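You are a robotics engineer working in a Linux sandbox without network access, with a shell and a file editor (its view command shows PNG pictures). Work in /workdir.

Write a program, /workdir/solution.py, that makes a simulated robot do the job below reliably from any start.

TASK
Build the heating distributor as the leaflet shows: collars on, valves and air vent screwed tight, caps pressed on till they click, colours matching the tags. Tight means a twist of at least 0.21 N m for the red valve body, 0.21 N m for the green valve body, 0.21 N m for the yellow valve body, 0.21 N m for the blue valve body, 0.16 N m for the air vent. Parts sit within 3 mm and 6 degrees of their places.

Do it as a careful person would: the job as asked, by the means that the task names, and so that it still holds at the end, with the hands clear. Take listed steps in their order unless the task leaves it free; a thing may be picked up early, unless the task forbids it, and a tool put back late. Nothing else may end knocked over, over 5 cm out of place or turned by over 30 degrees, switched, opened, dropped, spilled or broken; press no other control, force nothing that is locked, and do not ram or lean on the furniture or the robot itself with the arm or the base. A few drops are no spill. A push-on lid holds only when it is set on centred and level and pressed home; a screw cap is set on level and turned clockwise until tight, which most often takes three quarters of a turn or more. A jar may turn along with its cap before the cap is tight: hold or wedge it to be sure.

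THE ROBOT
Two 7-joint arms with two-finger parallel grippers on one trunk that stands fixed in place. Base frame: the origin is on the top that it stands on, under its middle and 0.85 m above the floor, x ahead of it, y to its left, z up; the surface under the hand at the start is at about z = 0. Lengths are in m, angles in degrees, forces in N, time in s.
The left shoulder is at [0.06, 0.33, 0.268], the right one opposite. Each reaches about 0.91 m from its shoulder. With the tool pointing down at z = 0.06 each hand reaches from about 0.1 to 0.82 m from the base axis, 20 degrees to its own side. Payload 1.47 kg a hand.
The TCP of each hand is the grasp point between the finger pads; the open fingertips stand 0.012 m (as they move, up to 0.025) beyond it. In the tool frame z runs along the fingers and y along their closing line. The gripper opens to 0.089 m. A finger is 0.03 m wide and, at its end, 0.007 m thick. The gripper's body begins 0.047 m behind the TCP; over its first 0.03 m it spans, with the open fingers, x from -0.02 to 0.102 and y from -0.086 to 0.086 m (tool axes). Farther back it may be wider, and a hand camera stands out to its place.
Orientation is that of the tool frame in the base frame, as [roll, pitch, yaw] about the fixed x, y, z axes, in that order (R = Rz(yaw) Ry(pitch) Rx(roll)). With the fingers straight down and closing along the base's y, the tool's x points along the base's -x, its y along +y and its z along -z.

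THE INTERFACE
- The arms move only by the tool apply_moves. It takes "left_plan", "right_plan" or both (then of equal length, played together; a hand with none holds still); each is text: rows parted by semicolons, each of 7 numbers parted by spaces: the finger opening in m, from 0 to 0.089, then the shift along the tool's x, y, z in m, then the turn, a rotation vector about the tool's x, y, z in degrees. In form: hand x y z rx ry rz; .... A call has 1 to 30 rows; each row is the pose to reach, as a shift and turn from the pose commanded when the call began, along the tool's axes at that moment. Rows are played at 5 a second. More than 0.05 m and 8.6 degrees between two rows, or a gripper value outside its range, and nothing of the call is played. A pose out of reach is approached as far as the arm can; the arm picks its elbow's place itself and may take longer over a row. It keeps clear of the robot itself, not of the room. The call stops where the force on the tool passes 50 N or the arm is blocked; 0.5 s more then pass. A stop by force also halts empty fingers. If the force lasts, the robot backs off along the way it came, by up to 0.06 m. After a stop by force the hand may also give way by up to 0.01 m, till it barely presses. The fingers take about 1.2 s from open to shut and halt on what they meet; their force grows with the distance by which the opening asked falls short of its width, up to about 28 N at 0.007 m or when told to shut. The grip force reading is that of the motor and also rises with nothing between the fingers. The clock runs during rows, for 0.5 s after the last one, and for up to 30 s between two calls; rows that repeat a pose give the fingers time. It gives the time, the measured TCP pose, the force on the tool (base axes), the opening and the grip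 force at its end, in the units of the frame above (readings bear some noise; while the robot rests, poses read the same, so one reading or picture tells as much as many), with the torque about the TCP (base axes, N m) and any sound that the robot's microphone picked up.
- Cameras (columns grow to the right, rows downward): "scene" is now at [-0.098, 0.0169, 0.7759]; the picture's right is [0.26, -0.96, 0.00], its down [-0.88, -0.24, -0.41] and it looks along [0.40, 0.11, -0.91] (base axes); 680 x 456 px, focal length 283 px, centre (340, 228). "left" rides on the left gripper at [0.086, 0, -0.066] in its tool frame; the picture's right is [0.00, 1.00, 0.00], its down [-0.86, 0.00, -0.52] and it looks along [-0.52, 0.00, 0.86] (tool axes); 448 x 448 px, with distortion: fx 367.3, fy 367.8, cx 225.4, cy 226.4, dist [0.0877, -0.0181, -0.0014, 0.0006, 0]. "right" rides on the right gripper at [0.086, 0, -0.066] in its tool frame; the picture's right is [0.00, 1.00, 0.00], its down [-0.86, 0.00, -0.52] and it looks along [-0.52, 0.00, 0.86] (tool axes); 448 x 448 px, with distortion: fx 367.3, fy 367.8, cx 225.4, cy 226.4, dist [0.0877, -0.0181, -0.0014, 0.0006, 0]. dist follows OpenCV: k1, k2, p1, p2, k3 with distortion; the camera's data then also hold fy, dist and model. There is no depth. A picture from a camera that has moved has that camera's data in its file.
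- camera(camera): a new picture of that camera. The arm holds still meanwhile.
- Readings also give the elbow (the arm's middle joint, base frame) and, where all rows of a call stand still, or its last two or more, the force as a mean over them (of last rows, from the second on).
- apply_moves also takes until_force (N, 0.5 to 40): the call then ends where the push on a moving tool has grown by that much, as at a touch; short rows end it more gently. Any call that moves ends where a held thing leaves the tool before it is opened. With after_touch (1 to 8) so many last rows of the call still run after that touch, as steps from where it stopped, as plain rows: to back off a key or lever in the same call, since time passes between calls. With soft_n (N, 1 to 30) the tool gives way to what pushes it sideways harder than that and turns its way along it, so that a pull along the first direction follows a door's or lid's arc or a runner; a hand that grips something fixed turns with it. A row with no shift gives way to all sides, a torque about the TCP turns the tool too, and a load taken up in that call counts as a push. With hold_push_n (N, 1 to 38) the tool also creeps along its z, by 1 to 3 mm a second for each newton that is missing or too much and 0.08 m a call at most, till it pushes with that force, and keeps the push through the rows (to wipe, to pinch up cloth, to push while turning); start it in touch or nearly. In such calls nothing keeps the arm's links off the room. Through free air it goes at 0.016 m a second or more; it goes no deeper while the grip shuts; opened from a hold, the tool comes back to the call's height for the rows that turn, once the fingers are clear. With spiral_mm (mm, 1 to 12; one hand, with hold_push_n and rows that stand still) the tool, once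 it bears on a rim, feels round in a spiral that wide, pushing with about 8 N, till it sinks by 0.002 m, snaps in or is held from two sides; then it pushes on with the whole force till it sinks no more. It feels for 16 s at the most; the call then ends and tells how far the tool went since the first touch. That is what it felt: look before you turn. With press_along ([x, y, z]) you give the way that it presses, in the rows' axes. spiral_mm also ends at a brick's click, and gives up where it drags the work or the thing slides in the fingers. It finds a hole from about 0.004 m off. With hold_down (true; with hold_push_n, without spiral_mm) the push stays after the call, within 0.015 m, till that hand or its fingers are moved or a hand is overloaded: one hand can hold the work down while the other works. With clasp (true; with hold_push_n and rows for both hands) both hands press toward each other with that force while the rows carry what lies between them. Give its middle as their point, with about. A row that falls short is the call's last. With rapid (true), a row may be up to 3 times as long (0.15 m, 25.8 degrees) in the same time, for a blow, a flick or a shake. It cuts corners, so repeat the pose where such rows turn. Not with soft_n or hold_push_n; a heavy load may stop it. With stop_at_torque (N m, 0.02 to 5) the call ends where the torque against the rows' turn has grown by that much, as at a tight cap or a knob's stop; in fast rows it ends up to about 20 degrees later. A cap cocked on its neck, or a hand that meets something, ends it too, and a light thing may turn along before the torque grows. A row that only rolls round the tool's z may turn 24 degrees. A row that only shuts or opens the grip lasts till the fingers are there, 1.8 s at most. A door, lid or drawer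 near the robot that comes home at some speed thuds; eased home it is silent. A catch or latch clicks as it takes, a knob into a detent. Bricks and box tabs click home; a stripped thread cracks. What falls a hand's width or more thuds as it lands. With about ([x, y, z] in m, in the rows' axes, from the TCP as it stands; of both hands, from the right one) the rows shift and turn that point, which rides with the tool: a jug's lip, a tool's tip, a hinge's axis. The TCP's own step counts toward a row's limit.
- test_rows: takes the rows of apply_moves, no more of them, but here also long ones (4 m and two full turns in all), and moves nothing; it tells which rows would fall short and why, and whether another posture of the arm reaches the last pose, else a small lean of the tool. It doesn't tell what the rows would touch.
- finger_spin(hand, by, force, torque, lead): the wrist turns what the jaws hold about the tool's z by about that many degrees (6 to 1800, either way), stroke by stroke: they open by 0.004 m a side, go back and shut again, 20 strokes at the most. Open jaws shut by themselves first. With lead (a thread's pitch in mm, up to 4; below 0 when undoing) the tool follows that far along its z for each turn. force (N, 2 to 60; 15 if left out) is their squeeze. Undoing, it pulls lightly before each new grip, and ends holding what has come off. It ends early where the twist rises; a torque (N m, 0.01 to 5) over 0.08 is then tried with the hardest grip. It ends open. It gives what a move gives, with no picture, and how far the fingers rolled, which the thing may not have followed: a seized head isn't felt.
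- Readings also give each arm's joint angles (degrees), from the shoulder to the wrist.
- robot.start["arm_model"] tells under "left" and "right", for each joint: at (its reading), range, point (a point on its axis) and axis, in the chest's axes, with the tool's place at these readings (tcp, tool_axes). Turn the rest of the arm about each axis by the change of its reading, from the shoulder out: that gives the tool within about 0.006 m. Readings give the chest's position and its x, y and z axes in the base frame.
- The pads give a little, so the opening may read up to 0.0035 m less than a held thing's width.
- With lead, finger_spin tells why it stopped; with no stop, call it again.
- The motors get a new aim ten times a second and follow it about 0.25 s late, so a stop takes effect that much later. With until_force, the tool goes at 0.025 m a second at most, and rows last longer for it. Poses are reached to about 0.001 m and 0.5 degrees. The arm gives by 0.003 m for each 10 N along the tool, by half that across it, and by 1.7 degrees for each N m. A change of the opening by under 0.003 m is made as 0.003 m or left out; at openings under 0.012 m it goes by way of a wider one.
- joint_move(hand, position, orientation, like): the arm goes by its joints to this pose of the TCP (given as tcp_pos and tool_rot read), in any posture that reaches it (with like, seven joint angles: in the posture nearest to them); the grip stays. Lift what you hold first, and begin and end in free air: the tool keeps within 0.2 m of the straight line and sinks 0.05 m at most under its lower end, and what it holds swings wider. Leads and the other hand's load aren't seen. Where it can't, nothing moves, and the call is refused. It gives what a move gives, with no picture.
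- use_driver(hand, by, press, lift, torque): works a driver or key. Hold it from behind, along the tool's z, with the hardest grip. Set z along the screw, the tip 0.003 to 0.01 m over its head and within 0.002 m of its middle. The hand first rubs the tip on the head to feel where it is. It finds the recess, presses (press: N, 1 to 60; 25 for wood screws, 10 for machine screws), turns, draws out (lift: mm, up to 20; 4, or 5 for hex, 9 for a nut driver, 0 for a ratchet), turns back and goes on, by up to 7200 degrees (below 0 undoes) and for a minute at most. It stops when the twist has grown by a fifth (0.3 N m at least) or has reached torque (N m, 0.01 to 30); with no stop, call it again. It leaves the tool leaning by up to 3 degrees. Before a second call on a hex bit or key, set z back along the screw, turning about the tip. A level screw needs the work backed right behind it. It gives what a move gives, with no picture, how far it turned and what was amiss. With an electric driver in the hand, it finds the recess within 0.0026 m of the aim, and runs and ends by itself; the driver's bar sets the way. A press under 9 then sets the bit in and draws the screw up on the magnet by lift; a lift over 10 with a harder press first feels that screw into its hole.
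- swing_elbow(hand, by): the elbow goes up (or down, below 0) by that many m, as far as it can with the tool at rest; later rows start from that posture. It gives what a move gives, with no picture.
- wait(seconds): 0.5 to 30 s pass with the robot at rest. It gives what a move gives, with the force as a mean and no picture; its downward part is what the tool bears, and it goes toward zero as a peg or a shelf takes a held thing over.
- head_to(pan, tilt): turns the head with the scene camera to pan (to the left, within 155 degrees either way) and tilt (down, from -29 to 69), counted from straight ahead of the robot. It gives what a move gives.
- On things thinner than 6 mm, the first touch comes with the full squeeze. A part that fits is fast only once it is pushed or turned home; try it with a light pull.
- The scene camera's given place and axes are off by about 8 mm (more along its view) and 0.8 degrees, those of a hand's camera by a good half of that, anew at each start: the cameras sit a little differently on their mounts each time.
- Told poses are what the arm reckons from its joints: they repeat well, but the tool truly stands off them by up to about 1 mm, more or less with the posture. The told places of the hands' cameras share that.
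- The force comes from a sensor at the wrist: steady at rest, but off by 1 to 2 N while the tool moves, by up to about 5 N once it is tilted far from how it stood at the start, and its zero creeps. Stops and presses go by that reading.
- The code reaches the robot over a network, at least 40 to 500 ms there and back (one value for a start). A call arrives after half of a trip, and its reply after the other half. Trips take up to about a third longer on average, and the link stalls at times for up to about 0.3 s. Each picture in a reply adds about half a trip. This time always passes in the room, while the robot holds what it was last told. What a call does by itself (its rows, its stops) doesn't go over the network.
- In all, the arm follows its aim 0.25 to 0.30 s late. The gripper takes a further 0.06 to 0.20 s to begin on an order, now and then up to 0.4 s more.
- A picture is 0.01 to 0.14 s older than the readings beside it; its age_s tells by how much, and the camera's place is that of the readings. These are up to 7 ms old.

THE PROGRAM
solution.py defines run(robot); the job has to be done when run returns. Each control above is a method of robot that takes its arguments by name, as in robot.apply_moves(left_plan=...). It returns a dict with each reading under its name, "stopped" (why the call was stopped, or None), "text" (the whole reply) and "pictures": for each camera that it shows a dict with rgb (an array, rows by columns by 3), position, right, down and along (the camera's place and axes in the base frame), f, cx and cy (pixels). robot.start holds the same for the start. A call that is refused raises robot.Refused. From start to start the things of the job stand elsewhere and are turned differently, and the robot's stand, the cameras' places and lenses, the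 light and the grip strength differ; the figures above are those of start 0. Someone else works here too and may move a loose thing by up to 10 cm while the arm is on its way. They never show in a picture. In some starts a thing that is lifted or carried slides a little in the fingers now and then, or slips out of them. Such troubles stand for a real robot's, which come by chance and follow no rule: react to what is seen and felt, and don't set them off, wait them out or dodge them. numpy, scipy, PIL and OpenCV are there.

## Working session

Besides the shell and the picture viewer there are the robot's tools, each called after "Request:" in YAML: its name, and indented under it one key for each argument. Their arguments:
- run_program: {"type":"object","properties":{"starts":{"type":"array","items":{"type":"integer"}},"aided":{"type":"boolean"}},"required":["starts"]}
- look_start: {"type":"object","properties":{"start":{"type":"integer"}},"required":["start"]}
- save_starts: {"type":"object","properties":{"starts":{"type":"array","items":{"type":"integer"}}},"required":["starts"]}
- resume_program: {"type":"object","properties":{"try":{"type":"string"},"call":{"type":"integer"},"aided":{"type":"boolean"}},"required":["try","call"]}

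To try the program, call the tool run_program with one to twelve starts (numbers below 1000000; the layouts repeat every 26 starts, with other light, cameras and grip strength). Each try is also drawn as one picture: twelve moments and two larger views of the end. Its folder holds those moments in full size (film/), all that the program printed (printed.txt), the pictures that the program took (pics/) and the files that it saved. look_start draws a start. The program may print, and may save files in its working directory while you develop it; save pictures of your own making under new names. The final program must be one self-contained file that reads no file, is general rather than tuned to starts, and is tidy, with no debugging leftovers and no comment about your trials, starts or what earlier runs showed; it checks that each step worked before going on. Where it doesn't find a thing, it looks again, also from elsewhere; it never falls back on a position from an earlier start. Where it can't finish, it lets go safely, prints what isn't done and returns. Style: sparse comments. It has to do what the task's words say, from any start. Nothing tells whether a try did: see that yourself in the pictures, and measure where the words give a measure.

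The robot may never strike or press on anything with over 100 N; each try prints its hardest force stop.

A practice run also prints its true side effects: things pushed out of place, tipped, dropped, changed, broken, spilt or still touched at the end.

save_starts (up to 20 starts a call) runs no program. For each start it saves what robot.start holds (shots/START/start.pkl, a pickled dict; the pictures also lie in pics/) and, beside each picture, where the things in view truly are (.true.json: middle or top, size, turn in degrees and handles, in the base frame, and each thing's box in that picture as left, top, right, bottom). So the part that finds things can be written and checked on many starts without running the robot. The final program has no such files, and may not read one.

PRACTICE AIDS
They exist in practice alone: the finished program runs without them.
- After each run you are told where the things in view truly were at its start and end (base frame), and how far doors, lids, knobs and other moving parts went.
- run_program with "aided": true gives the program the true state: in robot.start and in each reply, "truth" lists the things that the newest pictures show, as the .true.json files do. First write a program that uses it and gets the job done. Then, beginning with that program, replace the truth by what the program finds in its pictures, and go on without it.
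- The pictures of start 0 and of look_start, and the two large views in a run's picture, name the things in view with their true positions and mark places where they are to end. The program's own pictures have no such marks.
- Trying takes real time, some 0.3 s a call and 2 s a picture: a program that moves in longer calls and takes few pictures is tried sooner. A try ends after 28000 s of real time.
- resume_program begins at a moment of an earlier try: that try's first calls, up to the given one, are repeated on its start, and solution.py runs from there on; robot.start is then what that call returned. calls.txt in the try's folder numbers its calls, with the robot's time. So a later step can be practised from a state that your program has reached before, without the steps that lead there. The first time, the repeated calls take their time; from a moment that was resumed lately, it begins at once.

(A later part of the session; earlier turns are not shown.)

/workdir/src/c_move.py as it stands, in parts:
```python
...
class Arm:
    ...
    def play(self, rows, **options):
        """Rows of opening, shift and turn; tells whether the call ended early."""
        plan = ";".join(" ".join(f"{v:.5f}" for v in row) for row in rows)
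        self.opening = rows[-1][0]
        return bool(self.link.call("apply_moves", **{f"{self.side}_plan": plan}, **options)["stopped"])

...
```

```bash
cd /workdir; cat src/b_arm.py; grep -v "twist\|^t \|   bar" runs/016_start1/log.txt | cut -c1-220 | head -70
```

```text
# ---------------------------------------------------------------- the robot

OPEN = 0.089
CAMERA_AT = vec(0.086, 0, -0.066)
CAMERA_ALONG = vec(-0.5174, 0, 0.8557)
CAMERA_DIP = 58.85


class Trouble(Exception):
    """A step did not work out; the caller looks again and tries anew."""


def fingertip(opening):
    """How far the fingertips stand beyond the TCP."""
    return np.interp(opening, [0, 0.03, 0.045, 0.06, OPEN], [0.025, 0.025, 0.0238, 0.0215, 0.0125])


def finger_balls(opening):
    tip, inner = fingertip(opening), opening / 2
    balls = []
    for side in (-1, 1):
        for x in (-0.0135, -0.0068, 0, 0.0068, 0.0135):
            for out, back in ((0.0015, 0.0015), (0.0055, 0.0015), (0.0035, 0.008), (0.0105, 0.0145)):
                balls.append((x, side * (inner + out), tip - back, 0.002 if back != 0.008 else 0.004))
        for x in (-0.009, 0, 0.009):
            balls += [(x, side * (inner + 0.006), tip - back, 0.0075) for back in (0.02, 0.03, 0.04)]
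        knuckle = vec(0, side * (inner + 0.011), tip - 0.046)
        elbow = vec(0, side * (0.046 + 0.37 * opening), -0.046 - 0.22 * opening)
        balls += [(*(knuckle + k * (elbow - knuckle)), 0.013) for k in (0, 0.33, 0.66, 1)]
    return np.array(balls)


BODY_BALLS = np.array(
    [(0, y, -0.068, 0.027) for y in (-0.03, -0.01, 0.01, 0.03)]
    + [(0, y, z, r) for y in (-0.018, 0.018) for z, r in ((-0.095, 0.038), (-0.125, 0.042))]
    + [(0, 0, z, 0.047) for z in (-0.155, -0.185)]
    + [(x, y, z, 0.012) for x, z in ((0.094, -0.066), (0.102, -0.080), (0.078, -0.075), (0.087, -0.089))
       for y in (-0.011, 0.011)]
    + [(0.07, 0, -0.098, 0.012), (0.05, 0, -0.112, 0.012)]
    + [(-0.051, y, z, 0.014) for y in (-0.011, 0.011) for z in (-0.087, -0.107)])


def hand_balls(opening):
    return np.vstack([finger_balls(opening), BODY_BALLS])


def hand_room(poses, opening, solids):
    """The hand's least gap to the solids and to the table, at each pose."""
    hand = hand_balls(opening)
    centres = hand[:, :3] @ vec(*(pose.R.T for pose in poses)) + vec(*(pose.p for pose in poses))[:, None]
    balls = np.concatenate([centres, np.broadcast_to(hand[:, 3:], (len(poses), len(hand), 1))], 2)
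    return np.minimum(clearance(balls, solids), (balls[..., 2] - hand[:, 3])[:, hand[:, 3] > 0.01].min(1) - 0.008)


def backed(pose, z):
    """The tool drawn back along its fingers to this height."""
    return pose + pose.axis * (z - pose.p[2]) / pose.axis[2]


def look_pose(target, distance, heading, dip):
    R = tool_axes(heading, dip - CAMERA_DIP)
    return Pose(target - R @ (distance * CAMERA_ALONG + CAMERA_AT), R)


class Chain:
    """Kinematics and outline of one arm, for many postures at once."""

    def __init__(self, model, chest):
        self.q0, self.limits = np.array(model["at"]), np.array(model["range"])
        self.points, self.axes = np.array(model["point"]) + chest, unit(np.array(model["axis"]))
        self.tool = Pose(model["tcp"] + chest, Rotation.from_matrix(np.array(model["tool_axes"]).T).as_matrix())
        self.cross = np.cross(self.axes[:, None], -np.eye(3)[None])
        shoulder, _, upper, elbow, wrist, _, flange = self.points
        a = self.axes
        fore = wrist + a[4] * ((elbow - wrist) @ a[4])
        hand = flange + a[6] * ((wrist - flange) @ a[6])

        def along(p, q, radius, steps, side=np.zeros(3)):
            return [(*(p + k * (q - p) + out * side), radius) for k, out in steps]

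        # The joint housings stand out to one side, the opposite one on the left arm.
        side = -np.sign(shoulder[1]) * a
        self.links = [np.array(link) for link in (
            along(shoulder * vec(1, 1, 0), shoulder, 0.058, [(k, 0) for k in (0.1, 0.28, 0.46, 0.64, 0.82, 1)]),
            along(shoulder, upper, 0.056, [(0, 0.04), (0, 0.095), (0.2, 0.08), (0.4, 0.04), (0.55, 0), (0.75, 0)], side[1]),
            along(upper, elbow, 0.054, [(0.3, 0), (1, 0), (1, 0.02)], -side[3]),
            along(elbow, fore, 0.05, [(0, 0.07), (0.6, 0.07)], -side[3])
            + along(fore, wrist, 0.052, [(0.1, 0.045), (0.22, 0.01), (0.36, 0), (0.5, 0)], -side[3]),
            along(fore, wrist, 0.046, [(0.62, 0), (0.74, 0.025), (0.87, 0.055), (1, 0.06)], side[5]),
            along(wrist, hand, 0.05, [(0, 0), (0.5, 0), (1, 0)]) + along(hand, flange, 0.047, [(0.45, 0)]))]
        self.shoulder = shoulder

    def frames(self, q):
        R, t = np.broadcast_to(np.eye(3), (len(q), 3, 3)), np.zeros((len(q), 3))
        frames = []
        for point, K, a in zip(self.points, self.cross, np.radians(q - self.q0).T[:, :, None, None]):
            joint = R @ point + t
            R = R @ (np.eye(3) + np.sin(a) * K + (1 - np.cos(a)) * (K @ K))
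            t = joint - R @ point
            frames.append((R, t, joint))
        return frames

    def tool_at(self, frames):
        R, t, _ = frames[-1]
        return R @ self.tool.p + t, R @ self.tool.R

    def pose(self, q):
        p, R = self.tool_at(self.frames(q[None]))
        return Pose(p[0], R[0])

    def solve(self, pose, seeds, rounds=40):
        """Postures near the seeds, and which of them reach the pose (one for all, or one for each)."""
        q = np.array(seeds, float)
        aim_p, aim_R = np.broadcast_to(pose.p, (len(q), 3)), np.broadcast_to(pose.R, (len(q), 3, 3))
        off = np.ones(len(q), bool)
        for _ in range(rounds):
            rows = np.flatnonzero(off)
            frames = self.frames(q[rows])
            p, R = self.tool_at(frames)
            error = np.c_[aim_p[rows] - p, 0.3 * Rotation.from_matrix(aim_R[rows] @ R.transpose(0, 2, 1)).as_rotvec()]
            off[rows] = np.linalg.norm(error, axis=1) > 5e-4
            if not off.any():
                break
            axes = np.stack([f[0] @ a for f, a in zip(frames, self.axes)], 1)
            arms = p[:, None] - np.stack([f[2] for f in frames], 1)
            J = np.concatenate([np.cross(axes, arms), 0.3 * axes], 2)
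            step = np.degrees(J @ np.linalg.solve(J.transpose(0, 2, 1) @ J + 2e-4 * np.eye(6), error[:, :, None]))[..., 0]
            q[rows] += step * np.minimum(1, 25 / (np.abs(step).max(1, keepdims=True) + 1e-9))
            q[:, 6] = wrap(q[:, 6])
            q[:, :6] = np.clip(q[:, :6], self.limits[:6, 0] + 4, self.limits[:6, 1] - 4)
        return q, ~off & (np.abs(q[:, 6]) < self.limits[6, 1] - 4)

    def balls(self, q, tool_balls):
        """The balls of each link and, last, those of the hand."""
        frames = self.frames(q)
        placed = []
        for (R, t, _), link in zip(frames, self.links + [moved_balls(self.tool, tool_balls)]):
            centres = link[:, :3] @ R.transpose(0, 2, 1) + t[:, None]
            placed.append(np.concatenate([centres, np.broadcast_to(link[:, 3:], (len(q), len(link), 1))], 2))
        return placed


survey 0.77 [0.264 0.064 0.   ] 48.0 [array([ 0.278, -0.285,  0.   ]), array([0.286, 0.399, 0.   ])]
calib right [ 1.7  4.5  0.7 -0.1  0.1 -0.1 -0.2 -0.3 -0.1] [0.78, 0.77, 0.73, 0.76]
calib left [-0.4 -0.1 -0.2  4.4  0.8  1.7  0.1  0.1 -0.6] [0.83, 0.74, 0.74, 0.8]
tags ['red', 'green', 'yellow', 'blue'] 1.53
parts [('blue cap', [0.29, -0.377, 0.017], 0.54), ('collar', [0.24, 0.298, 0.009], 0.52), ('green valve', [0.324, 0.5, 0.028], 0.48), ('blue valve', [0.33, 0.447, 0.018], 0.46), ('collar', [0.249, 0.451, 0.009], 0.4), ('
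   hover collar [(0.75, [0.1, 1.3, 0.0])]
   grasp [0.2401 0.2998 0.009 ] [0. 0. 1.] toll 0 room 7.0 open 0.045 tilt 0 False
   held collar [(0.72, [-1.6, 0.6, -0.1, -0.0, 0.0]), (0.72, [-1.9, 0.6, 0.1, -0.2, 0.0])] 
   set_on collar x -0.095 (0, 0) touched True foot 0.0659 aim [ 0.1981 -0.0028  0.    ]
   inspect collar edge 0.86 paint 0.99 dz 0.7
   hover collar [(0.76, [0.3, 0.1, 0.0])]
   grasp [0.2688 0.3475 0.009 ] [0. 0. 1.] toll 0 room 7.0 open 0.045 tilt 0 False
   held collar [(0.72, [-1.2, 0.8, -0.1, -0.2, 0.0]), (0.73, [-2.4, 0.7, 1.0, -1.3, 0.0])] 
   set_on collar x -0.037 (0, 0) touched True foot 0.0661 aim [0.2372 0.0407 0.    ]
   inspect collar edge 0.85 paint 1.0 dz -0.9
   hover collar [(0.55, [0.6, -0.2, 0.0])]
   grasp [0.2489 0.4496 0.009 ] [0. 0. 1.] toll 0 room 7.0 open 0.045 tilt 0 False
   held collar [(0.71, [-1.8, 0.9, -0.1, -0.1, -0.0]), (0.72, [-3.3, 0.7, 1.5, -1.3, 0.0])] 
   set_on collar x 0.021 (0, 0) touched True foot 0.0664 aim [0.2761 0.0834 0.    ]
   inspect collar edge 0.83 paint 1.0 dz -0.4
   hover collar [(0.62, [0.1, 0.5, 0.0])]
   grasp [0.2349 0.5274 0.009 ] [0. 0. 1.] toll 28 room 5.0 open 0.045 tilt 0 False
   held collar [(0.71, [-0.3, 0.3, 0.0, -0.2, -0.0]), (0.73, [-0.8, 0.3, 0.5, -0.8, -0.0])] 
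   set_on collar x 0.079 (0, 0) touched True foot 0.066 aim [0.3148 0.1263 0.    ]
   inspect collar edge 0.84 paint 1.0 dz -0.3
   hover blue valve []
TROUBLE the blue valve is not where it was call 127
   hover green valve [(0.5, [0.3, -0.6, 0.0])]
   grasp [0.3234 0.5001 0.0275] [0. 0. 1.] toll 0 room 7.0 open 0.041 tilt 0 False
   held green valve [(0.66, [-0.5, -0.5, 0.2, -1.0, 0.1]), (0.68, [-0.6, -0.6, 0.1, -1.9, 0.2])] 
   set_on green valve x -0.037 (0, 0) touched True foot 0.0811 aim [0.237  0.0403 0.    ]
   stroke 221 of 230 stopped False T [-0.1   0.15  0.02] F [-7.8  1.   3.7] z 0.1253 total 221
   stroke 287 of 300 stopped False T [-0.01 -0.02  0.02] F [-3.2 -1.5  0.8] z 0.1245 total 507
   stroke 296 of 310 stopped False T [ 0.02 -0.01  0.02] F [-5.  -1.8  0.9] z 0.123 total 804
   stroke 232 of 300 stopped True T [-0.01 -0.09 -0.03] F [3.3 0.8 0.9] z 0.1219 total 1036
   stroke 6 of 320 stopped True T [ 0.06 -0.1  -0.34] F [-0.2  0.7  0.2] z 0.1218 total 1056
   stroke 1 of 320 stopped True T [-0.04 -0.09 -0.02] F [-0.8 -0.2  0.8] z 0.1216 total 1076
   stroke 4 of 310 stopped True T [-0.01 -0.05 -0.31] F [ 0.2 -0.7  0.3] z 0.1214 total 1096
   stroke 1 of 320 stopped True T [-0.02 -0.05  0.  ] F [ 0.4 -1.7 -0.2] z 0.1218 total 1116
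   stroke 4 of 310 stopped True T [ 0.07  0.09 -0.02] F [0.  1.5 0.9] z 0.1215 total 1136
   stroke 2 of 310 stopped True T [-0.02  0.   -0.09] F [ 0.7 -2.2  0. ] z 0.122 total 1156
   stroke 1 of 320 stopped True T [ 0.02 -0.04 -0.03] F [-0.5 -0.3  0.4] z 0.1216 total 1176
   stroke 2 of 310 stopped True T [ 0.07 -0.13 -0.21] F [-0.8 -0.1  0.7] z 0.122 total 1196
   stroke 0 of 320 stopped True T [ 0.06 -0.07  0.  ] F [-0.4 -0.7  0.3] z 0.1218 total 1216
   stroke 6 of 310 stopped True T [ 0.08  0.04 -0.22] F [ 0.4 -1.3 -0.1] z 0.1221 total 1236
   stroke 1 of 320 stopped True T [ 0.07 -0.22 -0.03] F [-0.3 -3.   0. ] z 0.1227 total 1256
   stroke 2 of 320 stopped True T [-0.03  0.09 -0.04] F [-0.7 -0.3  0.3] z 0.1222 total 1276
   stroke 4 of 310 stopped True T [ 0.12  0.14 -0.18] F [ 1.  -0.7  0.3] z 0.1219 total 1296
   stroke 1 of 320 stopped True T [-0.02  0.01  0.  ] F [ 0.9 -1.9 -0.2] z 0.122 total 1316
   stroke 3 of 310 stopped True T [-0.06 -0.21 -0.04] F [-2.2  1.3  2.4] z 0.1216 total 1336
   stroke 2 of 320 stopped True T [-0.09 -0.15 -0.03] F [-0.8 -0.2 -0.2] z 0.1214 total 1356
   stroke 1 of 320 stopped True T [-0.11 -0.01  0.01] F [-1.7  1.   0.7] z 0.1221 total 1376
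   stroke 1 of 320 stopped True T [-0.04  0.   -0.02] F [-0.3 -1.7  0.3] z 0.1213 total 1396
   stroke 2 of 320 stopped True T [ 0.02 -0.01  0.02] F [ 0.7 -1.6  0.1] z 0.1226 total 1416
   stroke 1 of 320 stopped True T [-0.06  0.01 -0.01] F [-1.5 -0.8  0. ] z 0.1221 total 1436
   stroke 1 of 320 stopped True T [-0.01  0.11 -0.02] F [ 1.2 -1.4  0.1] z 0.1217 total 1456
   stroke 2 of 320 stopped True T [-0.1  -0.07 -0.02] F [-1.3 -0.7  0.6] z 0.1217 total 1476
   stroke 2 of 320 stopped True T [-0.06 -0.08  0.  ] F [ 0.2 -0.5  0.2] z 0.1218 total 1496
   stroke 1 of 320 stopped True T [-0.04 -0.23 -0.04] F [-1.1 -1.1  0.3] z 0.1216 total 1516
   stroke 4 of 320 stopped True T [-0.02  0.16 -0.03] F [0.2 0.  0.3] z 0.1221 total 1536
   stroke 3 of 320 stopped True T [-0.08 -0.02  0.02] F [-0.5 -0.9 -0.1] z 0.1221 total 1556
   stroke 2 of 320 stopped True T [-0.09  0.06  0.03] F [ 1.4 -1.2 -0.1] z 0.122 total 1576
   stroke 2 of 320 stopped True T [-0.08  0.02  0.01] F [ 1.2 -1.5 -0.2] z 0.1219 total 1596
   stroke 2 of 320 stopped True T [-0.1   0.13  0.  ] F [0.8 0.3 0.2] z 0.1219 total 1616
   stroke 0 of 310 stopped True T [-0.12  0.05  0.03] F [ 0.5 -2.1 -0.3] z 0.1225 total 1636
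   stroke 1 of 320 stopped True T [-0.09 -0.04  0.  ] F [ 0.5 -2.   0.1] z 0.1225 total 1656
   stroke 0 of 320 stopped True T [-0.09 -0.11 -0.03] F [-0.7 -0.2  0.3] z 0.1212 total 1676
   stroke 2 of 320 stopped True T [-0.06 -0.17 -0.03] F [-0.6  0.5  0.7] z 0.1211 total 1696
   stroke 2 of 310 stopped True T [-0.04 -0.26  0.04] F [ 0.2 -0.2  0.2] z 0.1222 total 1716
   stroke 1 of 320 stopped True T [-0.05  0.06 -0.02] F [-1.6  0.5  0.5] z 0.1219 total 1736
```

```bash
cd /workdir; n=$(grep -n "stop_at_torque" runs/016_start1/raw.txt | head -1 | cut -d: -f1); sed -n "$((n-2)),$((n+50))p" runs/016_start1/raw.txt | sed -E "s/\{'(left|right)_plan': '//; s/0\.00000/0/g; s/apply_moves//" | sed -E 's/\] \[[-0-9., ]*, ([-0-9.]+)\] \[/] J7 \1 [/' | cut -c1-330
```

```text
148  10 rows, last 0 -0.00035 0.00012 0.01922 0 0 0', 'until_force': 5} -> t 292.5 [0.2381, 0.0396, 0.1265] J7 19.0 [-0.1, -0.3, 0.6] [0.08, 0.01, 0.0] 0.0269 [47.0, -16.4, 11.9, 151.7, 4.1, 44.3, 74.5] ["stopped in row 9 (left hand): the force on the tool changed by as much as was asked; the commanded pose now lies on the row's
149  1 rows, last 0 -0.00001 0 0.00150 0 0 0'} -> t 293.4 [0.2381, 0.0396, 0.1265] J7 18.9 [-0.8, 0.6, 2.9] [0.12, 0.01, -0.01] 0.0269 [47.0, -16.4, 11.9, 151.7, 4.1, 44.3, 74.5] []
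150  10 rows, last 0 0 0 0 0 0 230', 'stop_at_torque': 0.1} -> t 297.1 [0.2353, 0.04, 0.1253] J7 148.5 [-7.8, 1.0, 3.7] [-0.1, 0.15, 0.02] 0.0269 [77.5, -17.0, -18.9, 152.0, -8.2, 44.4, -146.2] []
151  1 rows, last 0.03600 0 0 0 0 0 0'} -> t 298.9 [0.2352, 0.04, 0.1253] J7 148.3 [-0.5, -0.3, 0.0] [0.02, -0.07, 0.0] 0.0355 [77.5, -17.1, -18.8, 152.0, -8.2, 44.4, -146.4] []
152  14 rows, last 0.03600 0 0 0 0 0 -300'} -> t 302.5 [0.2383, 0.0397, 0.1249] J7 89.2 [0.0, -0.3, -0.3] [0.03, 0.0, 0.0] 0.0355 [33.5, -17.2, 25.7, 151.5, 9.6, 44.7, 140.6] []
153  1 rows, last 0.03600 0.00058 -0.00132 -0.00101 0.50000 -0.50000 -0.00218'} -> t 303.5 [0.2367, 0.0405, 0.1263] J7 89.0 [-0.1, 0.1, 0.0] [-0.03, -0.01, -0.01] 0.0355 [34.0, -18.0, 25.1, 151.9, 10.7, 44.8, 139.4] []
154  1 rows, last 0.03600 -0.00020 0.00029 0.00040 0.09983 0.10017 -0.19991'} -> t 304.5 [0.2365, 0.0406, 0.1251] J7 89.0 [-0.2, 0.1, -0.2] [-0.03, -0.03, -0.02] 0.0355 [33.9, -17.8, 25.2, 152.0, 10.6, 44.6, 139.4] []
155  1 rows, last 0.03600 -0.00030 0.00049 -0.00080 0.09983 0.10017 -0.19991'} -> t 305.5 [0.2378, 0.0399, 0.1263] J7 89.5 [0.0, -0.1, 0.0] [0.0, 0.0, -0.01] 0.0355 [33.7, -17.6, 25.2, 151.7, 10.5, 44.7, 139.9] []
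156  1 rows, last 0 0 0 0 0 0 0'} -> t 307.1 [0.2368, 0.0397, 0.126] J7 89.4 [-3.0, -0.4, 0.8] [0.03, 0.02, -0.02] 0.0269 [33.8, -17.7, 25.3, 151.7, 10.6, 44.9, 139.9] []
157  1 rows, last 0 0 0 0.00150 0 0 0'} -> t 308.1 [0.2368, 0.0397, 0.126] J7 89.4 [-3.9, 0.4, 3.1] [0.04, 0.05, -0.01] 0.0269 [33.8, -17.7, 25.3, 151.7, 10.6, 44.9, 139.8] []
158  14 rows, last 0 0 0 0 0 0 300', 'stop_at_torque': 0.1} -> t 312.5 [0.2366, 0.0393, 0.1245] J7 149.3 [-3.2, -1.5, 0.8] [-0.01, -0.02, 0.02] 0.0269 [75.2, -16.4, -16.9, 151.7, -6.6, 44.3, -146.9] []
159  1 rows, last 0.03600 0 0 0 0 0 0'} -> t 313.7 [0.2376, 0.0398, 0.1243] J7 149.3 [0.0, -0.3, -0.2] [0.03, -0.01, 0.0] 0.036 [75.2, -16.3, -16.9, 151.7, -6.7, 44.3, -147.1] []
160  14 rows, last 0.03600 0 0 0 0 0 -310'} -> t 317.4 [0.2375, 0.0398, 0.1244] J7 99.7 [-0.3, -0.5, 0.0] [0.07, -0.06, -0.01] 0.036 [32.6, -17.6, 26.5, 151.8, 11.0, 44.5, 149.8] []
161  1 rows, last 0.03600 0.00057 -0.00043 0.00009 0.10000 0.10000 0.00009'} -> t 318.4 [0.2375, 0.0399, 0.1244] J7 99.4 [-0.2, -0.3, -0.2] [0.04, -0.03, -0.01] 0.036 [32.7, -17.6, 26.4, 151.8, 11.0, 44.5, 149.5] []
162  1 rows, last 0.03600 0.00047 -0.00045 0.00009 0.09974 0.10026 -0.29991'} -> t 319.4 [0.2363, 0.0403, 0.1246] J7 99.8 [-0.4, -0.2, 0.3] [0.01, -0.04, -0.02] 0.036 [32.6, -17.6, 26.5, 151.7, 11.1, 44.9, 149.8] []
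163  1 rows, last 0.03600 -0.00013 0.00067 0.00029 -0.20017 -0.19983 0.10035'} -> t 321.2 [0.2377, 0.0407, 0.1242] J7 99.7 [0.0, -0.1, 0.0] [0.0, -0.01, -0.01] 0.036 [32.5, -17.4, 26.3, 151.5, 11.0, 45.0, 149.6] []
164  1 rows, last 0 0 0 0 0 0 0'} -> t 322.8 [0.2366, 0.0405, 0.1245] J7 99.6 [-2.9, -0.7, 1.1] [0.02, 0.01, -0.03] 0.0269 [32.6, -17.4, 26.3, 151.5, 11.1, 45.1, 149.5] []
165  1 rows, last 0 -0.00001 0.00001 0.00150 0 0 0'} -> t 323.8 [0.2366, 0.0405, 0.1245] J7 99.6 [-4.5, 1.4, 5.7] [0.05, 0.06, -0.02] 0.0269 [32.5, -17.4, 26.4, 151.5, 11.1, 45.2, 149.5] []
166  14 rows, last 0 0 0 0 0 0 310', 'stop_at_torque': 0.1} -> t 328.7 [0.236, 0.0403, 0.123] J7 149.5 [-5.0, -1.8, 0.9] [0.02, -0.01, 0.02] 0.0269 [75.6, -16.4, -17.3, 152.0, -6.6, 44.0, -146.8] []
167  1 rows, last 0.03600 0 0 0 0 0 0'} -> t 331.1 [0.2348, 0.04, 0.1229] J7 149.6 [-0.3, -0.5, 0.0] [0.06, -0.04, -0.02] 0.036 [75.6, -16.5, -17.2, 152.1, -6.5, 44.1, -146.6] []
168  14 rows, last 0.03600 0 0 0 0 0 -300'} -> t 334.8 [0.237, 0.0408, 0.1223] J7 89.7 [-0.2, -0.5, 0.1] [0.05, -0.02, -0.02] 0.036 [32.0, -17.6, 27.0, 152.1, 11.5, 44.1, 139.4] []
169  1 rows, last 0.03600 -0.00051 -0.00001 -0.00036 -0 0.10000 0'} -> t 335.8 [0.237, 0.0397, 0.1234] J7 89.7 [-0.2, -0.3, 0.2] [0.03, -0.04, 0.0] 0.036 [32.1, -17.6, 27.0, 151.9, 11.5, 44.3, 139.4] []
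170  1 rows, last 0.03600 0.00059 -0.00002 0.00074 -0 0.20000 -0'} -> t 336.8 [0.2368, 0.0407, 0.1223] J7 89.7 [-0.3, -0.3, -0.1] [0.02, -0.05, 0.0] 0.036 [31.9, -17.3, 27.2, 151.7, 11.0, 44.6, 139.8] []
171  1 rows, last 0.03600 -0.00041 0.00019 -0.00036 -0.10000 -0.40000 0.00035'} -> t 337.7 [0.2369, 0.04, 0.1223] J7 89.7 [-0.3, -0.3, 0.0] [0.03, -0.04, 0.01] 0.036 [32.0, -17.4, 27.1, 152.0, 11.4, 44.1, 139.5] []
172  1 rows, last 0 0 0 0 0 0 0'} -> t 339.3 [0.2369, 0.0401, 0.1234] J7 89.7 [-0.2, -0.5, 0.4] [0.06, -0.03, 0.0] 0.0269 [32.1, -17.6, 27.0, 151.9, 11.5, 44.3, 139.4] []
173  1 rows, last 0 0 0 0.00150 0 0 0'} -> t 340.3 [0.2369, 0.0401, 0.1234] J7 89.7 [-1.6, 1.8, 5.2] [0.06, 0.0, 0.0] 0.0269 [32.0, -17.6, 27.1, 151.9, 11.5, 44.3, 139.4] []
174  14 rows, last 0 0 0 0 0 0 300', 'stop_at_torque': 0.1} -> t 344.5 [0.2381, 0.0402, 0.1219] J7 -153.7 [3.3, 0.8, 0.9] [-0.01, -0.09, -0.03] 0.0269 [66.6, -15.7, -8.4, 152.2, -3.2, 43.3, -92.8] ['stopped in row 13 (left hand): the torque grew by the amount asked; the commanded pose is now the measured one']
175  1 rows, last 0.04000 0 0 0 0 0 0'} -> t 345.9 [0.2372, 0.0399, 0.1225] J7 -153.4 [0.1, -0.5, 0.0] [0.06, 0.01, 0.0] 0.0396 [66.6, -15.7, -8.2, 152.1, -3.1, 43.4, -92.4] []
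176  11 rows, last 0.04000 0 0 0 0 0 -250'} -> t 348.9 [0.2368, 0.0397, 0.1219] J7 96.7 [-0.3, -0.2, 0.0] [0.02, -0.04, 0.0] 0.0396 [31.0, -17.5, 28.2, 152.0, 12.0, 44.0, 146.1] []
177  1 rows, last 0.04000 0.00062 0.00025 0.01490 -0 0.20000 0'} -> t 349.9 [0.2368, 0.0404, 0.1071] J7 96.4 [0.1, 0.1, 0.1] [-0.03, 0.0, -0.01] 0.0396 [30.4, -15.1, 29.1, 152.7, 10.9, 41.3, 146.8] []
178  1 rows, last 0 0 0 0 0 0 0'} -> t 351.5 [0.2367, 0.0407, 0.1073] J7 96.4 [-1.1, 0.8, 0.9] [0.01, -0.02, -0.01] 0.0281 [30.5, -15.2, 29.0, 152.8, 10.9, 41.4, 146.8] []
179  28 rows, last 0 0 0 0 0 0 28.00000', 'stop_at_torque': 0.1} -> t 356.1 [0.237, 0.0407, 0.1072] J7 79.1 [1.2, -0.9, 0.1] [-0.01, 0.14, -0.05] 0.0281 [32.6, -14.9, 26.8, 152.8, 9.9, 41.2, 130.2] ['stopped in row 19 (left hand): the torque grew by the amount asked; the commanded pose is now the measured one']
180  1 rows, last 0.03600 0 0 0 0 0 0'} -> t 357.5 [0.237, 0.0407, 0.1072] J7 79.1 [0.1, 0.1, 0.0] [-0.05, 0.02, 0.0] 0.0355 [32.6, -14.9, 26.8, 152.8, 9.9, 41.2, 130.2] []
181  2 rows, last 0.03600 0 0 0 0 0 -30'} -> t 359.0 [0.237, 0.0408, 0.107] J7 109.3 [-0.3, 0.0, 0.1] [-0.02, -0.04, 0.0] 0.0355 [27.9, -15.5, 31.5, 152.7, 12.1, 41.4, 158.6] []
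182  2 rows, last 0.03600 -0.00040 -0.00018 -0.01500 -0 -0.30000 0'} -> t 360.2 [0.2372, 0.0399, 0.1223] J7 109.2 [0.1, -0.3, 0.0] [0.04, 0.01, -0.01] 0.0355 [28.3, -17.8, 30.9, 151.6, 12.8, 44.7, 157.9] []
183  1 rows, last 0.03600 0.00044 -0.00008 0.00030 0.00017 -0.20000 -0.10000'} -> t 361.3 [0.2371, 0.0402, 0.122] J7 109.3 [0.2, -0.1, -0.1] [-0.01, 0.02, -0.02] 0.0355 [28.5, -18.1, 30.6, 152.0, 13.4, 44.3, 157.5] []
184  1 rows, last 0 0 0 0 0 0 0'} -> t 362.9 [0.2368, 0.04, 0.1221] J7 109.3 [-1.9, -1.0, 0.6] [0.05, 0.02, -0.02] 0.0269 [28.5, -18.1, 30.7, 152.0, 13.4, 44.3, 157.5] []
185  1 rows, last 0 0.00001 0.00001 0.00150 0 0 0'} -> t 363.9 [0.2368, 0.04, 0.1221] J7 109.2 [-1.8, 0.4, 2.7] [0.04, 0.05, -0.01] 0.0269 [28.5, -18.1, 30.7, 152.0, 13.4, 44.3, 157.5] []
186  14 rows, last 0 0 0 0 0 0 320', 'stop_at_torque': 0.1} -> t 365.0 [0.2368, 0.0402, 0.1218] J7 103.8 [-0.2, 0.7, 0.2] [0.06, -0.1, -0.34] 0.0264 [28.7, -18.0, 30.3, 152.0, 13.3, 44.3, 152.0] ['stopped in row 2 (left hand): the torque grew by the amount asked; the commanded pose is now the measured one']
187  1 rows, last 0.04000 0 0 0 0 0 0'} -> t 366.4 [0.237, 0.04, 0.122] J7 103.9 [0.0, -0.3, -0.3] [0.03, 0.0, -0.01] 0.0396 [28.7, -17.9, 30.4, 152.0, 13.3, 44.3, 152.2] []
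188  1 rows, last 0.04000 0 0 0 0 0 -10'} -> t 367.6 [0.2368, 0.0401, 0.1222] J7 114.0 [0.0, 0.0, 0.0] [-0.02, 0.0, 0.0] 0.0396 [27.0, -18.3, 32.1, 152.0, 14.2, 44.4, 161.5] []
189  2 rows, last 0.04000 0.00015 0.00032 0.01520 -0.30000 0.20000 -0.00052'} -> t 368.9 [0.237, 0.0402, 0.107] J7 113.9 [-0.3, -0.1, 0.2] [0.01, -0.05, 0.0] 0.0396 [26.3, -16.0, 33.4, 153.1, 13.2, 40.9, 162.6] []
190  1 rows, last 0 0 0 0 0 0 0'} -> t 370.5 [0.2366, 0.04, 0.1072] J7 113.9 [-1.9, -0.7, 0.7] [-0.04, -0.02, -0.02] 0.032 [26.4, -16.0, 33.4, 153.1, 13.2, 40.9, 162.6] []
191  28 rows, last 0 0 0 0 0 0 28.00000', 'stop_at_torque': 0.1} -> t 371.6 [0.2366, 0.04, 0.1072] J7 113.8 [-0.8, -0.3, 0.3] [-0.04, -0.01, -0.05] 0.032 [26.4, -16.0, 33.4, 153.1, 13.2, 40.9, 162.5] ['stopped in row 2 (left hand): the torque grew by the amount asked; the commanded pose is now the measured one']
192  1 rows, last 0.03600 0 0 0 0 0 0'} -> t 372.8 [0.2366, 0.04, 0.1072] J7 113.8 [-0.4, -0.1, 0.2] [0.0, -0.07, 0.0] 0.0364 [26.4, -16.0, 33.4, 153.1, 13.2, 40.9, 162.5] []
193  1 rows, last 0.03600 0.00006 0.00049 -0.01480 0.10000 0.20000 0.00017'} -> t 373.9 [0.2362, 0.0405, 0.1225] J7 113.7 [0.0, -0.5, 0.1] [0.06, 0.0, -0.02] 0.0364 [26.9, -18.7, 32.5, 152.2, 14.1, 44.3, 161.6] []
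194  1 rows, last 0.03600 -0.00050 0.00063 0.00050 0.19974 0.30017 -0.09948'} -> t 374.9 [0.2379, 0.0399, 0.1217] J7 113.8 [-0.1, -0.3, 0.2] [0.03, -0.02, -0.03] 0.0364 [26.5, -17.8, 32.5, 151.4, 13.7, 44.9, 161.6] []
195  1 rows, last 0.03600 0.00073 -0.00068 -0.00029 -0.20000 -0.30000 0.00052'} -> t 376.2 [0.2364, 0.0402, 0.1217] J7 113.8 [-0.2, -0.3, 0.1] [0.05, -0.03, 0.0] 0.0364 [26.8, -18.5, 32.7, 152.2, 14.0, 44.2, 161.7] []
196  1 rows, last 0 0 0 0 0 0 0'} -> t 377.6 [0.2366, 0.0402, 0.1217] J7 113.8 [0.1, -0.3, 0.0] [0.06, -0.06, 0.08] 0.0269 [26.8, -18.5, 32.7, 152.2, 14.0, 44.2, 161.7] []
197  1 rows, last 0 0.00001 -0.00001 0.00150 0 0 0'} -> t 378.6 [0.2366, 0.0402, 0.1217] J7 113.8 [-0.7, 0.5, 2.5] [0.11, -0.07, 0.02] 0.0269 [26.8, -18.5, 32.7, 152.1, 14.0, 44.2, 161.7] []
198  14 rows, last 0 0 0 0 0 0 320', 'stop_at_torque': 0.1} -> t 379.6 [0.2367, 0.04, 0.1216] J7 113.3 [-0.8, -0.2, 0.8] [-0.04, -0.09, -0.02] 0.0264 [26.5, -18.5, 32.9, 152.1, 14.2, 44.1, 161.1] ['stopped in row 2 (left hand): the torque grew by the amount asked; the commanded pose is now the measured one']
199  1 rows, last 0.04000 0 0 0 0 0 0'} -> t 380.9 [0.2367, 0.04, 0.1215] J7 113.3 [-0.3, -0.1, 0.0] [0.0, -0.05, -0.02] 0.0396 [26.5, -18.5, 32.9, 152.1, 14.2, 44.1, 161.1] []
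200  1 rows, last 0.04000 0.00023 0.00035 0.01450 0.10000 0.30000 0.00026'} -> t 381.9 [0.2369, 0.0401, 0.1072] J7 113.2 [-0.2, -0.5, 0.0] [0.05, -0.04, 0.0] 0.0396 [25.9, -16.1, 33.8, 153.1, 13.5, 40.9, 161.7] []
```

```bash
cd /workdir; cat > dev/raw.py <<'EOF'
import sys,re,ast
run,a,b=sys.argv[1],int(sys.argv[2]),int(sys.argv[3])
for l in open(f'/workdir/runs/{run}/raw.txt'):
    n=int(l.split()[0])
    if not a<=n<=b: continue
    if ' -> ' not in l: print(l[:200].rstrip()); continue
    head,tail=l.split(' -> ',1); name=head.split()[1]; args=ast.literal_eval(head.split(' ',2)[2])
    m=re.match(r't ([\d.]+) (\[.*?\]) (\[.*?\]) (\[.*?\]) (\[.*?\]) ([\d.-]+) (\[.*?\]) ?(.*)',tail)
    t,p,r,F,T,w,q,e=m.groups(); p,r,F,T,q=map(ast.literal_eval,(p,r,F,T,q))
    s=''
    for k,v in args.items():
        if k.endswith('plan'):
            rows,last=v.split(' rows, last '); x=[float(i) for i in last.split()]
            s+=f"{k[0]} {rows}r o{x[0]*1e3:.0f} d({x[1]*1e3:.1f},{x[2]*1e3:.1f},{x[3]*1e3:.1f}) r({x[4]:.0f},{x[5]:.0f},{x[6]:.1f}) "
        elif k in('position','orientation'): pass
        else: s+=f'{k[:9]}={v} '
    e=e.replace('the commanded pose','cmd').replace('(left hand)','').replace('(right hand)','')
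    print(n,name[:5],s,f"| t{t} p({p[0]*1e3:.1f},{p[1]*1e3:.1f},{p[2]*1e3:.1f}) yaw{r[2]} F{F} T{T} w{float(w)*1e3:.1f} J7 {q[6]}".replace(', ',','),e[:int(sys.argv[4]) if len(sys.argv)>4 else 45] if e!='[]' else '')
EOF
grep -n "twist" runs/016_start1/log.txt | awk '{print $1,$3,$5,$7}' | tr '\n' ';' | cut -c1-1500; echo; grep -v "twist\|stroke\|   bar" runs/016_start1/log.txt | tail -12 | cut -c1-200; grep -n "T \[\|torque" runs/01[234]*/printed.txt | head -20 | cut -c1-200
```

```text
52: -0.04 130.2 0.0281;54: -0.05 162.5 0.032;56: -0.11 156.7 0.0325;58: -0.07 161.6 0.032;60: -0.01 156.1 0.0325;62: -0.05 154.6 0.032;64: -0.18 161.6 0.032;66: -0.01 155.2 0.0325;68: -0.18 161.0 0.032;70: 0.02 156.6 0.0325;72: -0.18 160.7 0.032;74: -0.01 152.7 0.032;76: -0.13 156.1 0.0325;78: -0.03 161.2 0.032;80: 0.08 154.7 0.0325;81: 0.21 153.3 0.0325;82: 0.18 152.1 0.0325;83: 0.24 151.0 0.0325;84: 0.22 150.0 0.0325;85: 0.25 149.1 0.0325;86: 0.23 148.5 0.032;87: 0.21 147.6 0.032;88: 0.21 146.4 0.032;89: 0.17 145.1 0.032;91: -0.09 149.2 0.032;93: 0.02 151.5 0.0325;95: -0.02 151.5 0.0325;97: -0.05 151.9 0.032;99: -0.09 151.9 0.0325;101: -0.04 151.7 0.0325;103: -0.06 152.0 0.0325;105: -0.09 149.0 0.032;107: -0.02 151.5 0.0325;109: -0.05 150.1 0.032;111: -0.07 150.6 0.0325;113: 0.0 150.9 0.0325;115: 0.05 149.5 0.032;117: -0.11 150.0 0.0325;119: 0.06 149.7 0.032;120: 0.12 148.1 0.032;121: 0.24 146.6 0.032;122: 0.2 145.9 0.032;123: 0.19 144.8 0.032;124: 0.19 143.5 0.032;125: 0.16 142.3 0.032;126: 0.14 140.7 0.0316;127: 0.11 139.0 0.0316;128: 0.08 137.3 0.0313;130: -0.13 158.3 0.032;132: 0.0 151.3 0.0325;134: -0.1 149.6 0.0325;136: -0.08 148.7 0.032;138: -0.01 149.5 0.0325;140: -0.05 147.8 0.032;142: -0.01 148.6 0.032;144: -0.07 161.1 0.0316;146: 0.05 149.0 0.0325;148: -0.07 149.1 0.0325;150: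 -0.02 147.5 0.032;152: 0.1 148.3 0.0325;153: 0.14 146.6 0.0325;154: 0.24 145.0 0.032;155: 0.19 144.3 0.032;156: 0.18 143.2 0.032;157: 0.19 141.8 0.032;158: 0.18 140.5 0.032;159: 0.16 139.1 0

   hover blue valve []
TROUBLE the blue valve is not where it was call 1166
t 1667.2 call 1166 [2, 2, 2, 2, 0, 2, 2, 0, 0, 0, 0, 0, 0]
   hover blue valve []
TROUBLE the blue valve is not where it was call 1168
t 1669.6 call 1168 [2, 2, 2, 2, 0, 2, 2, 0, 0, 0, 0, 0, 0]
   hover blue valve []
TROUBLE the blue valve is not where it was call 1170
t 1672.7 call 1170 [2, 2, 2, 2, 0, 2, 2, 0, 0, 0, 0, 0, 0]
t 1677.8 call 1172 [2, 2, 2, 2, 0, 2, 2, 0, 0, 0, 0, 0, 0]
   hover blue valve []
TROUBLE the blue valve is not where it was call 1174
```

```bash
cd /workdir; ls runs; grep -l "finger_spin" runs/*/calls.txt runs/*/*.py dev/*.py 2>/dev/null; ls runs/016_start1 | head -20; ls dev
```

```text
002_start1
004_start1
005_start1
006_start1
007_start1
008_start1
009_start1
010_start0
010_start13
011_start11
011_start16
011_start2
011_start20
011_start3
011_start5
011_start7
011_start9
012_start2
013_start2
014_start13
015_start1
016_start1
016_start7
runs/007_start1/calls.txt
runs/008_start1/calls.txt
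runs/006_start1/solution.py
runs/007_start1/solution.py
calls.txt
film
film.png
log.txt
meta.pkl
pics
printed.txt
raw.txt
solution.py
base.py
calib.py
chk_balls.py
collect.py
dump.py
gt.pkl
lib.py
logged.py
mont.py
ortho.py
prelude.py
raw.py
room.py
t_bar.py
t_dims.py
t_dims2.py
t_find1.py
t_find2.py
t_find3.py
t_find4.py
t_find5.py
t_parts.py
t_truth.py
```

```bash
cd /workdir; grep -v "twist\|stroke\|   bar\|^t " runs/016_start7/log.txt | cut -c1-170 | sed -n 5,70p
```

```text
parts [('green cap', [0.271, -0.259, 0.017], 0.6), ('air vent', [0.294, -0.342, 0.019], 0.57), ('collar', [0.242, 0.479, 0.009], 0.55), ('blue cap', [0.291, -0.394, 0.017
   hover collar [(0.79, [-0.6, 0.2, 0.0])]
   grasp [0.2508 0.3663 0.009 ] [0. 0. 1.] toll 0 room 7.0 open 0.045 tilt 0 False
   held collar [(0.75, [-0.9, -0.4, -0.1, 0.1, -0.0]), (0.75, [-0.9, -0.4, -0.2, 0.2, -0.0])] 
   set_on collar x -0.095 (0, 0) touched True foot 0.0659 aim [0.1674 0.0714 0.    ]
   inspect collar edge 0.7 paint 0.99 dz 0.5
   hover collar [(0.8, [0.1, 0.1, 0.0])]
   grasp [0.25   0.2993 0.009 ] [0. 0. 1.] toll 0 room 7.0 open 0.045 tilt 0 False
   held collar [(0.77, [-0.8, 0.7, -0.1, 0.1, -0.0]), (0.78, [-1.5, 0.7, 0.7, -0.2, -0.0])] 
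   set_on collar x -0.037 (0, 0) touched True foot 0.0661 aim [0.217 0.041 0.   ]
   inspect collar edge 0.7 paint 0.99 dz -0.1
   hover collar [(0.49, [-0.5, 0.2, 0.0])]
   grasp [0.252  0.4335 0.009 ] [0. 0. 1.] toll 0 room 7.0 open 0.045 tilt 0 False
   held collar [(0.67, [-0.8, -0.1, -0.0, 0.4, 0.0]), (0.67, [-1.7, -0.1, 0.9, 0.4, 0.0])] 
   set_on collar x 0.021 (0, 0) touched True foot 0.0662 aim [0.2657 0.0103 0.    ]
   inspect collar edge 0.71 paint 0.97 dz 0.1
   hover collar [(0.46, [-0.3, -0.3, 0.0])]
   grasp [0.2416 0.4816 0.009 ] [0. 0. 1.] toll 12 room 3.9 open 0.041 tilt 0 False
   held collar [(0.73, [-1.3, 0.6, -0.5, -0.1, 0.0]), (0.74, [-0.2, 0.7, -1.6, 0.4, -0.0])] 
   set_on collar x 0.079 (0, 0) touched True foot 0.0862 aim [ 0.315  -0.0201  0.    ]
   set_on collar x 0.079 (2, 0) touched True foot 0.086 aim [ 0.315  -0.0201  0.    ]
   set_on collar x 0.079 (-2, 0) touched True foot 0.0646 aim [ 0.315  -0.0201  0.    ]
   inspect collar edge 0.72 paint 1.0 dz 0.0
   hover yellow valve [(0.59, [-0.3, -0.4, 0.0])]
   grasp [0.2505 0.5243 0.018 ] [0.04 1.   0.  ] toll 9 room 7.0 open 0.0463 tilt 28 True
   put 0 at [0.295 0.497 0.018] tool z [-0.18 -0.43 -0.88] cost 16
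   hover yellow valve [(0.61, [1.0, 1.6, -0.3])]
   grasp [0.296  0.4982 0.018 ] [0.36 0.93 0.  ] toll 0 room 7.0 open 0.0463 tilt 28 True
TROUBLE the left hand was stopped as it drew back call 164
   hover blue valve []
TROUBLE the blue valve is not where it was call 168
   hover green valve []
TROUBLE the green valve is not where it was call 172
   hover yellow valve [(0.6, [-6.0, -9.8, -0.0])]
TROUBLE there is no room for the fingers at the yellow valve call 176
   hover blue valve []
TROUBLE the blue valve is not where it was call 178
   hover yellow valve [(0.75, [6.1, 9.3, -0.0])]
TROUBLE there is no room for the fingers at the yellow valve call 180
```

```bash
cd /workdir; grep -n "finger_spin" -A0 runs/007_start1/calls.txt runs/008_start1/calls.txt | cut -c1-250; grep -i -n "spin\|twist\|rolled" runs/007_start1/printed.txt runs/008_start1/printed.txt | cut -c1-420 | head -12; python3 dev/raw.py 016_start7 140 180 110
```

```text
runs/007_start1/calls.txt:45:45 123.6 s finger_spin
--
runs/007_start1/calls.txt:47:47 161.5 s finger_spin
--
runs/007_start1/calls.txt:49:49 174.6 s finger_spin
--
runs/008_start1/calls.txt:45:45 123.6 s finger_spin
runs/007_start1/printed.txt:66:finger_spin t 123.6 [0.2755, 0.0829, 0.1202] [179.4, -0.4, 137.9] F [-0.2, -0.4, 0.3] T [0.05, -0.02, 0.0] o 0.0408 0.1 ['fingers rolled: 720.0', 'strokes: 5']
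runs/007_start1/printed.txt:70:finger_spin t 161.5 [0.276, 0.0828, 0.1184] [179.5, 0.0, -176.0] F [-0.4, -0.2, -0.2] T [0.02, -0.05, 0.0] o 0.0408 0.1 ['fingers rolled: 340.0', 'strokes: 4', 'stopped: the twist at the wrist rose to the torque asked for']
runs/007_start1/printed.txt:74:finger_spin t 174.6 [0.2763, 0.0828, 0.1183] [179.7, 0.2, 177.6] F [-0.6, -0.1, 0.1] T [0.0, -0.1, -0.01] o 0.0408 0.1 ['fingers rolled: 7.0', 'strokes: 2', 'stopped: the twist at the wrist rose to the torque asked for']
140 camer camera=left  | t294.7 p(254.2,600.8,175.3) yaw87.2 F[0.4,0.0,-0.4] T[-0.04,0.06,-0.02] w43.2 J7 21.5 
141 apply l 1r o46 d(-0.3,-0.4,11.8) r(-0,0,-0.4)  | t299.2 p(253.5,594.9,164.7) yaw87.7 F[0.4,-0.2,-0.5] T[-0.02,0.05,-0.02] w46.0 J7 21.9 
142 apply l 17r o46 d(-0.1,0.1,147.0) r(0,0,0.0) until_for=5  | t307.4 p(251.3,525.8,35.6) yaw87.7 F[0.4,-0.3,-0.5] T[0.0,0.07,-0.03] w46.0 J7 14.7 
143 apply l 1r o0 d(0.0,0.0,0.0) r(0,0,0.0)  | t308.9 p(251.6,525.9,34.8) yaw87.7 F[0.9,-0.3,0.5] T[-0.03,0.05,-0.02] w32.5 J7 14.6 
144 apply l 4r o0 d(0.0,0.0,-62.5) r(0,0,0.0)  | t310.7 p(252.0,555.3,90.1) yaw87.8 F[0.3,-0.4,-1.3] T[0.02,0.04,-0.01] w32.5 J7 19.7 
145 apply l 5r o0 d(-49.2,-0.0,-92.6) r(0,0,0.0)  | t312.7 p(251.8,555.2,195.0) yaw87.7 F[0.2,-0.3,-1.3] T[0.0,0.04,-0.02] w32.5 J7 30.3 
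146 joint hand=left  | t315.2 p(296.0,498.8,204.8) yaw67.8 F[0.2,-0.3,-1.0] T[0.03,0.04,-0.01] w32.5 J7 25.4 
147 apply l 1r o0 d(-0.7,-0.1,0.1) r(0,-0,0.1)  | t317.1 p(295.6,497.5,205.0) yaw67.8 F[0.4,-0.3,-1.1] T[0.03,0.06,-0.03] w32.5 J7 25.6 
148 apply l 1r o0 d(0.6,-0.3,-0.3) r(0,-0,0.1)  | t318.4 p(295.6,498.4,204.9) yaw67.3 F[0.3,-0.2,-1.2] T[0.0,0.05,-0.02] w32.5 J7 25.1 
149 apply l 7r o0 d(70.4,-0.1,132.6) r(0,0,0.0) until_for=6  | t325.6 p(294.5,498.0,55.0) yaw67.3 F[0.6,-0.3,-1.2] T[0.01,0.09,-0.04] w32.5 J7 12.2 
150 apply l 1r o0 d(0.7,0.9,-0.1) r(-0,0,-0.4)  | t326.7 p(296.0,499.1,54.8) yaw68.1 F[0.6,-0.2,-1.4] T[-0.02,0.1,-0.04] w32.5 J7 12.8 
151 apply l 1r o0 d(-0.8,-0.0,0.4) r(-0,0,0.4)  | t327.8 p(295.9,498.7,54.4) yaw67.3 F[0.4,-0.4,-1.3] T[0.01,0.07,-0.03] w32.5 J7 12.1 
152 apply l 1r o0 d(-0.6,-0.1,-0.1) r(-0,0,-0.4)  | t328.9 p(294.8,497.5,54.8) yaw67.8 F[0.2,-0.2,-0.9] T[0.02,0.04,-0.02] w32.5 J7 12.6 
153 apply l 14r o0 d(12.6,0.5,21.6) r(0,0,0.0) until_for=4  | t332.6 p(295.6,498.2,35.1) yaw67.8 F[0.6,-0.3,0.0] T[0.02,0.09,-0.04] w32.5 J7 9.9 ["stopped in row 14 : the force on the tool changed by as much as was asked; cmd now lies on the row's line, a
154 apply l 1r o46 d(0.0,0.0,0.0) r(0,0,0.0)  | t334.1 p(295.6,498.2,35.0) yaw67.8 F[0.4,-0.6,-0.4] T[0.05,0.08,-0.03] w46.8 J7 9.9 
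155 apply l 4r o46 d(0.0,0.0,-62.3) r(0,0,0.0)  | t335.8 p(306.5,525.9,90.3) yaw67.8 F[0.2,-0.4,-0.5] T[0.01,0.04,-0.02] w46.8 J7 13.3 
156 apply l 4r o46 d(-39.6,0.3,-74.8) r(0,0,0.0)  | t337.6 p(306.3,524.9,175.4) yaw67.8 F[0.3,-0.4,-0.6] T[0.0,0.06,-0.02] w46.8 J7 20.2 
157 joint hand=left  | t339.6 p(326.0,573.2,174.7) yaw67.8 F[0.4,-0.3,-0.4] T[0.01,0.06,-0.02] w46.8 J7 14.0 
158 camer camera=left  | t339.6 p(326.0,573.2,174.7) yaw67.8 F[0.4,-0.3,-0.4] T[0.01,0.06,-0.02] w46.8 J7 14.0 
159 apply l 1r o46 d(1.0,-1.3,10.4) r(-1,0,-1.2)  | t343.6 p(323.1,569.4,165.3) yaw69.3 F[0.2,-0.3,-0.4] T[0.0,0.03,-0.01] w46.8 J7 15.1 
160 apply l 1r o46 d(0.7,-0.0,-0.0) r(-0,0,0.1)  | t344.7 p(323.0,569.3,165.3) yaw69.0 F[0.3,-0.2,-0.5] T[-0.01,0.05,-0.02] w46.8 J7 14.8 
161 apply l 1r o46 d(0.8,0.0,-0.1) r(0,-0,-0.2)  | t345.9 p(324.0,570.4,164.0) yaw69.0 F[0.3,-0.3,-0.2] T[0.02,0.04,-0.02] w46.8 J7 14.6 
162 apply l 17r o46 d(-1.3,-0.5,146.7) r(0,0,0.0) until_for=5  | t354.1 p(298.2,505.1,35.3) yaw69.5 F[0.2,-0.4,-0.6] T[0.01,0.05,-0.02] w46.8 J7 10.2 
163 apply l 1r o0 d(0.0,0.0,0.0) r(0,0,0.0)  | t355.8 p(298.5,505.4,35.5) yaw69.5 F[0.5,-0.5,-0.3] T[0.02,0.07,-0.03] w32.5 J7 10.2 
164 apply l 4r o0 d(0.0,0.0,-61.7) r(0,0,0.0)  | t357.5 p(308.7,532.1,90.2) yaw69.5 F[0.1,-0.5,-0.5] T[0.02,0.03,-0.01] w0.0 J7 13.6 ['stopped in row 4 : the held thing left the tool; cmd is now the measured one']
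165 apply l 1r o12 d(0.0,0.0,0.0) r(0,0,0.0)  | t359.1 p(308.6,532.2,90.2) yaw69.5 F[0.2,-0.6,-0.2] T[0.06,0.04,-0.02] w12.0 J7 13.5 
166 apply l 4r o12 d(-39.7,0.3,-74.9) r(0,0,0.0)  | t360.8 p(308.5,531.7,175.0) yaw69.5 F[0.1,-0.2,-0.6] T[-0.02,0.03,-0.01] w12.0 J7 20.4 
167 joint hand=left  | t362.9 p(297.7,488.5,175.3) yaw89.8 F[0.3,-0.5,-0.3] T[0.03,0.04,-0.01] w12.0 J7 40.7 
168 camer camera=left  | t362.9 p(297.7,488.5,175.3) yaw89.8 F[0.3,-0.5,-0.3] T[0.03,0.04,-0.01] w12.0 J7 40.7 
169 joint hand=left  | t366.8 p(297.5,488.5,215.3) yaw89.6 F[0.1,-0.5,0.1] T[0.07,0.02,-0.01] w12.0 J7 43.6 
170 joint hand=left  | t370.1 p(322.3,319.5,214.8) yaw-106.6 F[0.2,-0.6,-0.1] T[0.07,0.02,0.03] w12.0 J7 -67.7 
171 joint hand=left  | t371.4 p(322.3,320.2,174.8) yaw-106.5 F[0.3,-0.5,-0.1] T[0.06,0.03,0.04] w12.0 J7 -64.2 
172 camer camera=left  | t371.4 p(322.3,320.2,174.8) yaw-106.5 F[0.3,-0.5,-0.1] T[0.06,0.03,0.04] w12.0 J7 -64.2 
173 joint hand=left  | t376.2 p(322.4,320.8,274.4) yaw-106.5 F[0.2,-0.6,-0.7] T[0.12,0.01,0.03] w12.0 J7 -72.4 
174 joint hand=left  | t379.4 p(325.6,573.9,274.3) yaw68.3 F[-0.1,-0.4,-0.1] T[0.04,-0.01,0.0] w12.0 J7 18.6 
175 joint hand=left  | t380.8 p(325.9,573.8,174.6) yaw68.1 F[0.3,-0.4,-0.1] T[0.05,0.05,-0.03] w12.0 J7 13.9 
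176 camer camera=left  | t380.8 p(325.9,573.8,174.6) yaw68.1 F[0.3,-0.4,-0.1] T[0.05,0.05,-0.03] w12.0 J7 13.9 
177 joint hand=left  | t386.0 p(298.7,487.7,174.5) yaw89.8 F[0.4,-0.3,0.1] T[0.04,0.06,-0.02] w12.0 J7 42.0 
178 camer camera=left  | t386.0 p(298.7,487.7,174.5) yaw89.8 F[0.4,-0.3,0.1] T[0.04,0.06,-0.02] w12.0 J7 42.0 
179 joint hand=left  | t392.8 p(263.2,434.6,174.7) yaw-117.1 F[0.2,-0.4,-0.3] T[0.06,0.02,0.03] w12.0 J7 -105.3 
180 camer camera=left  | t392.8 p(263.2,434.6,174.7) yaw-117.1 F[0.2,-0.4,-0.3] T[0.06,0.02,0.03] w12.0 J7 -105.3 
```

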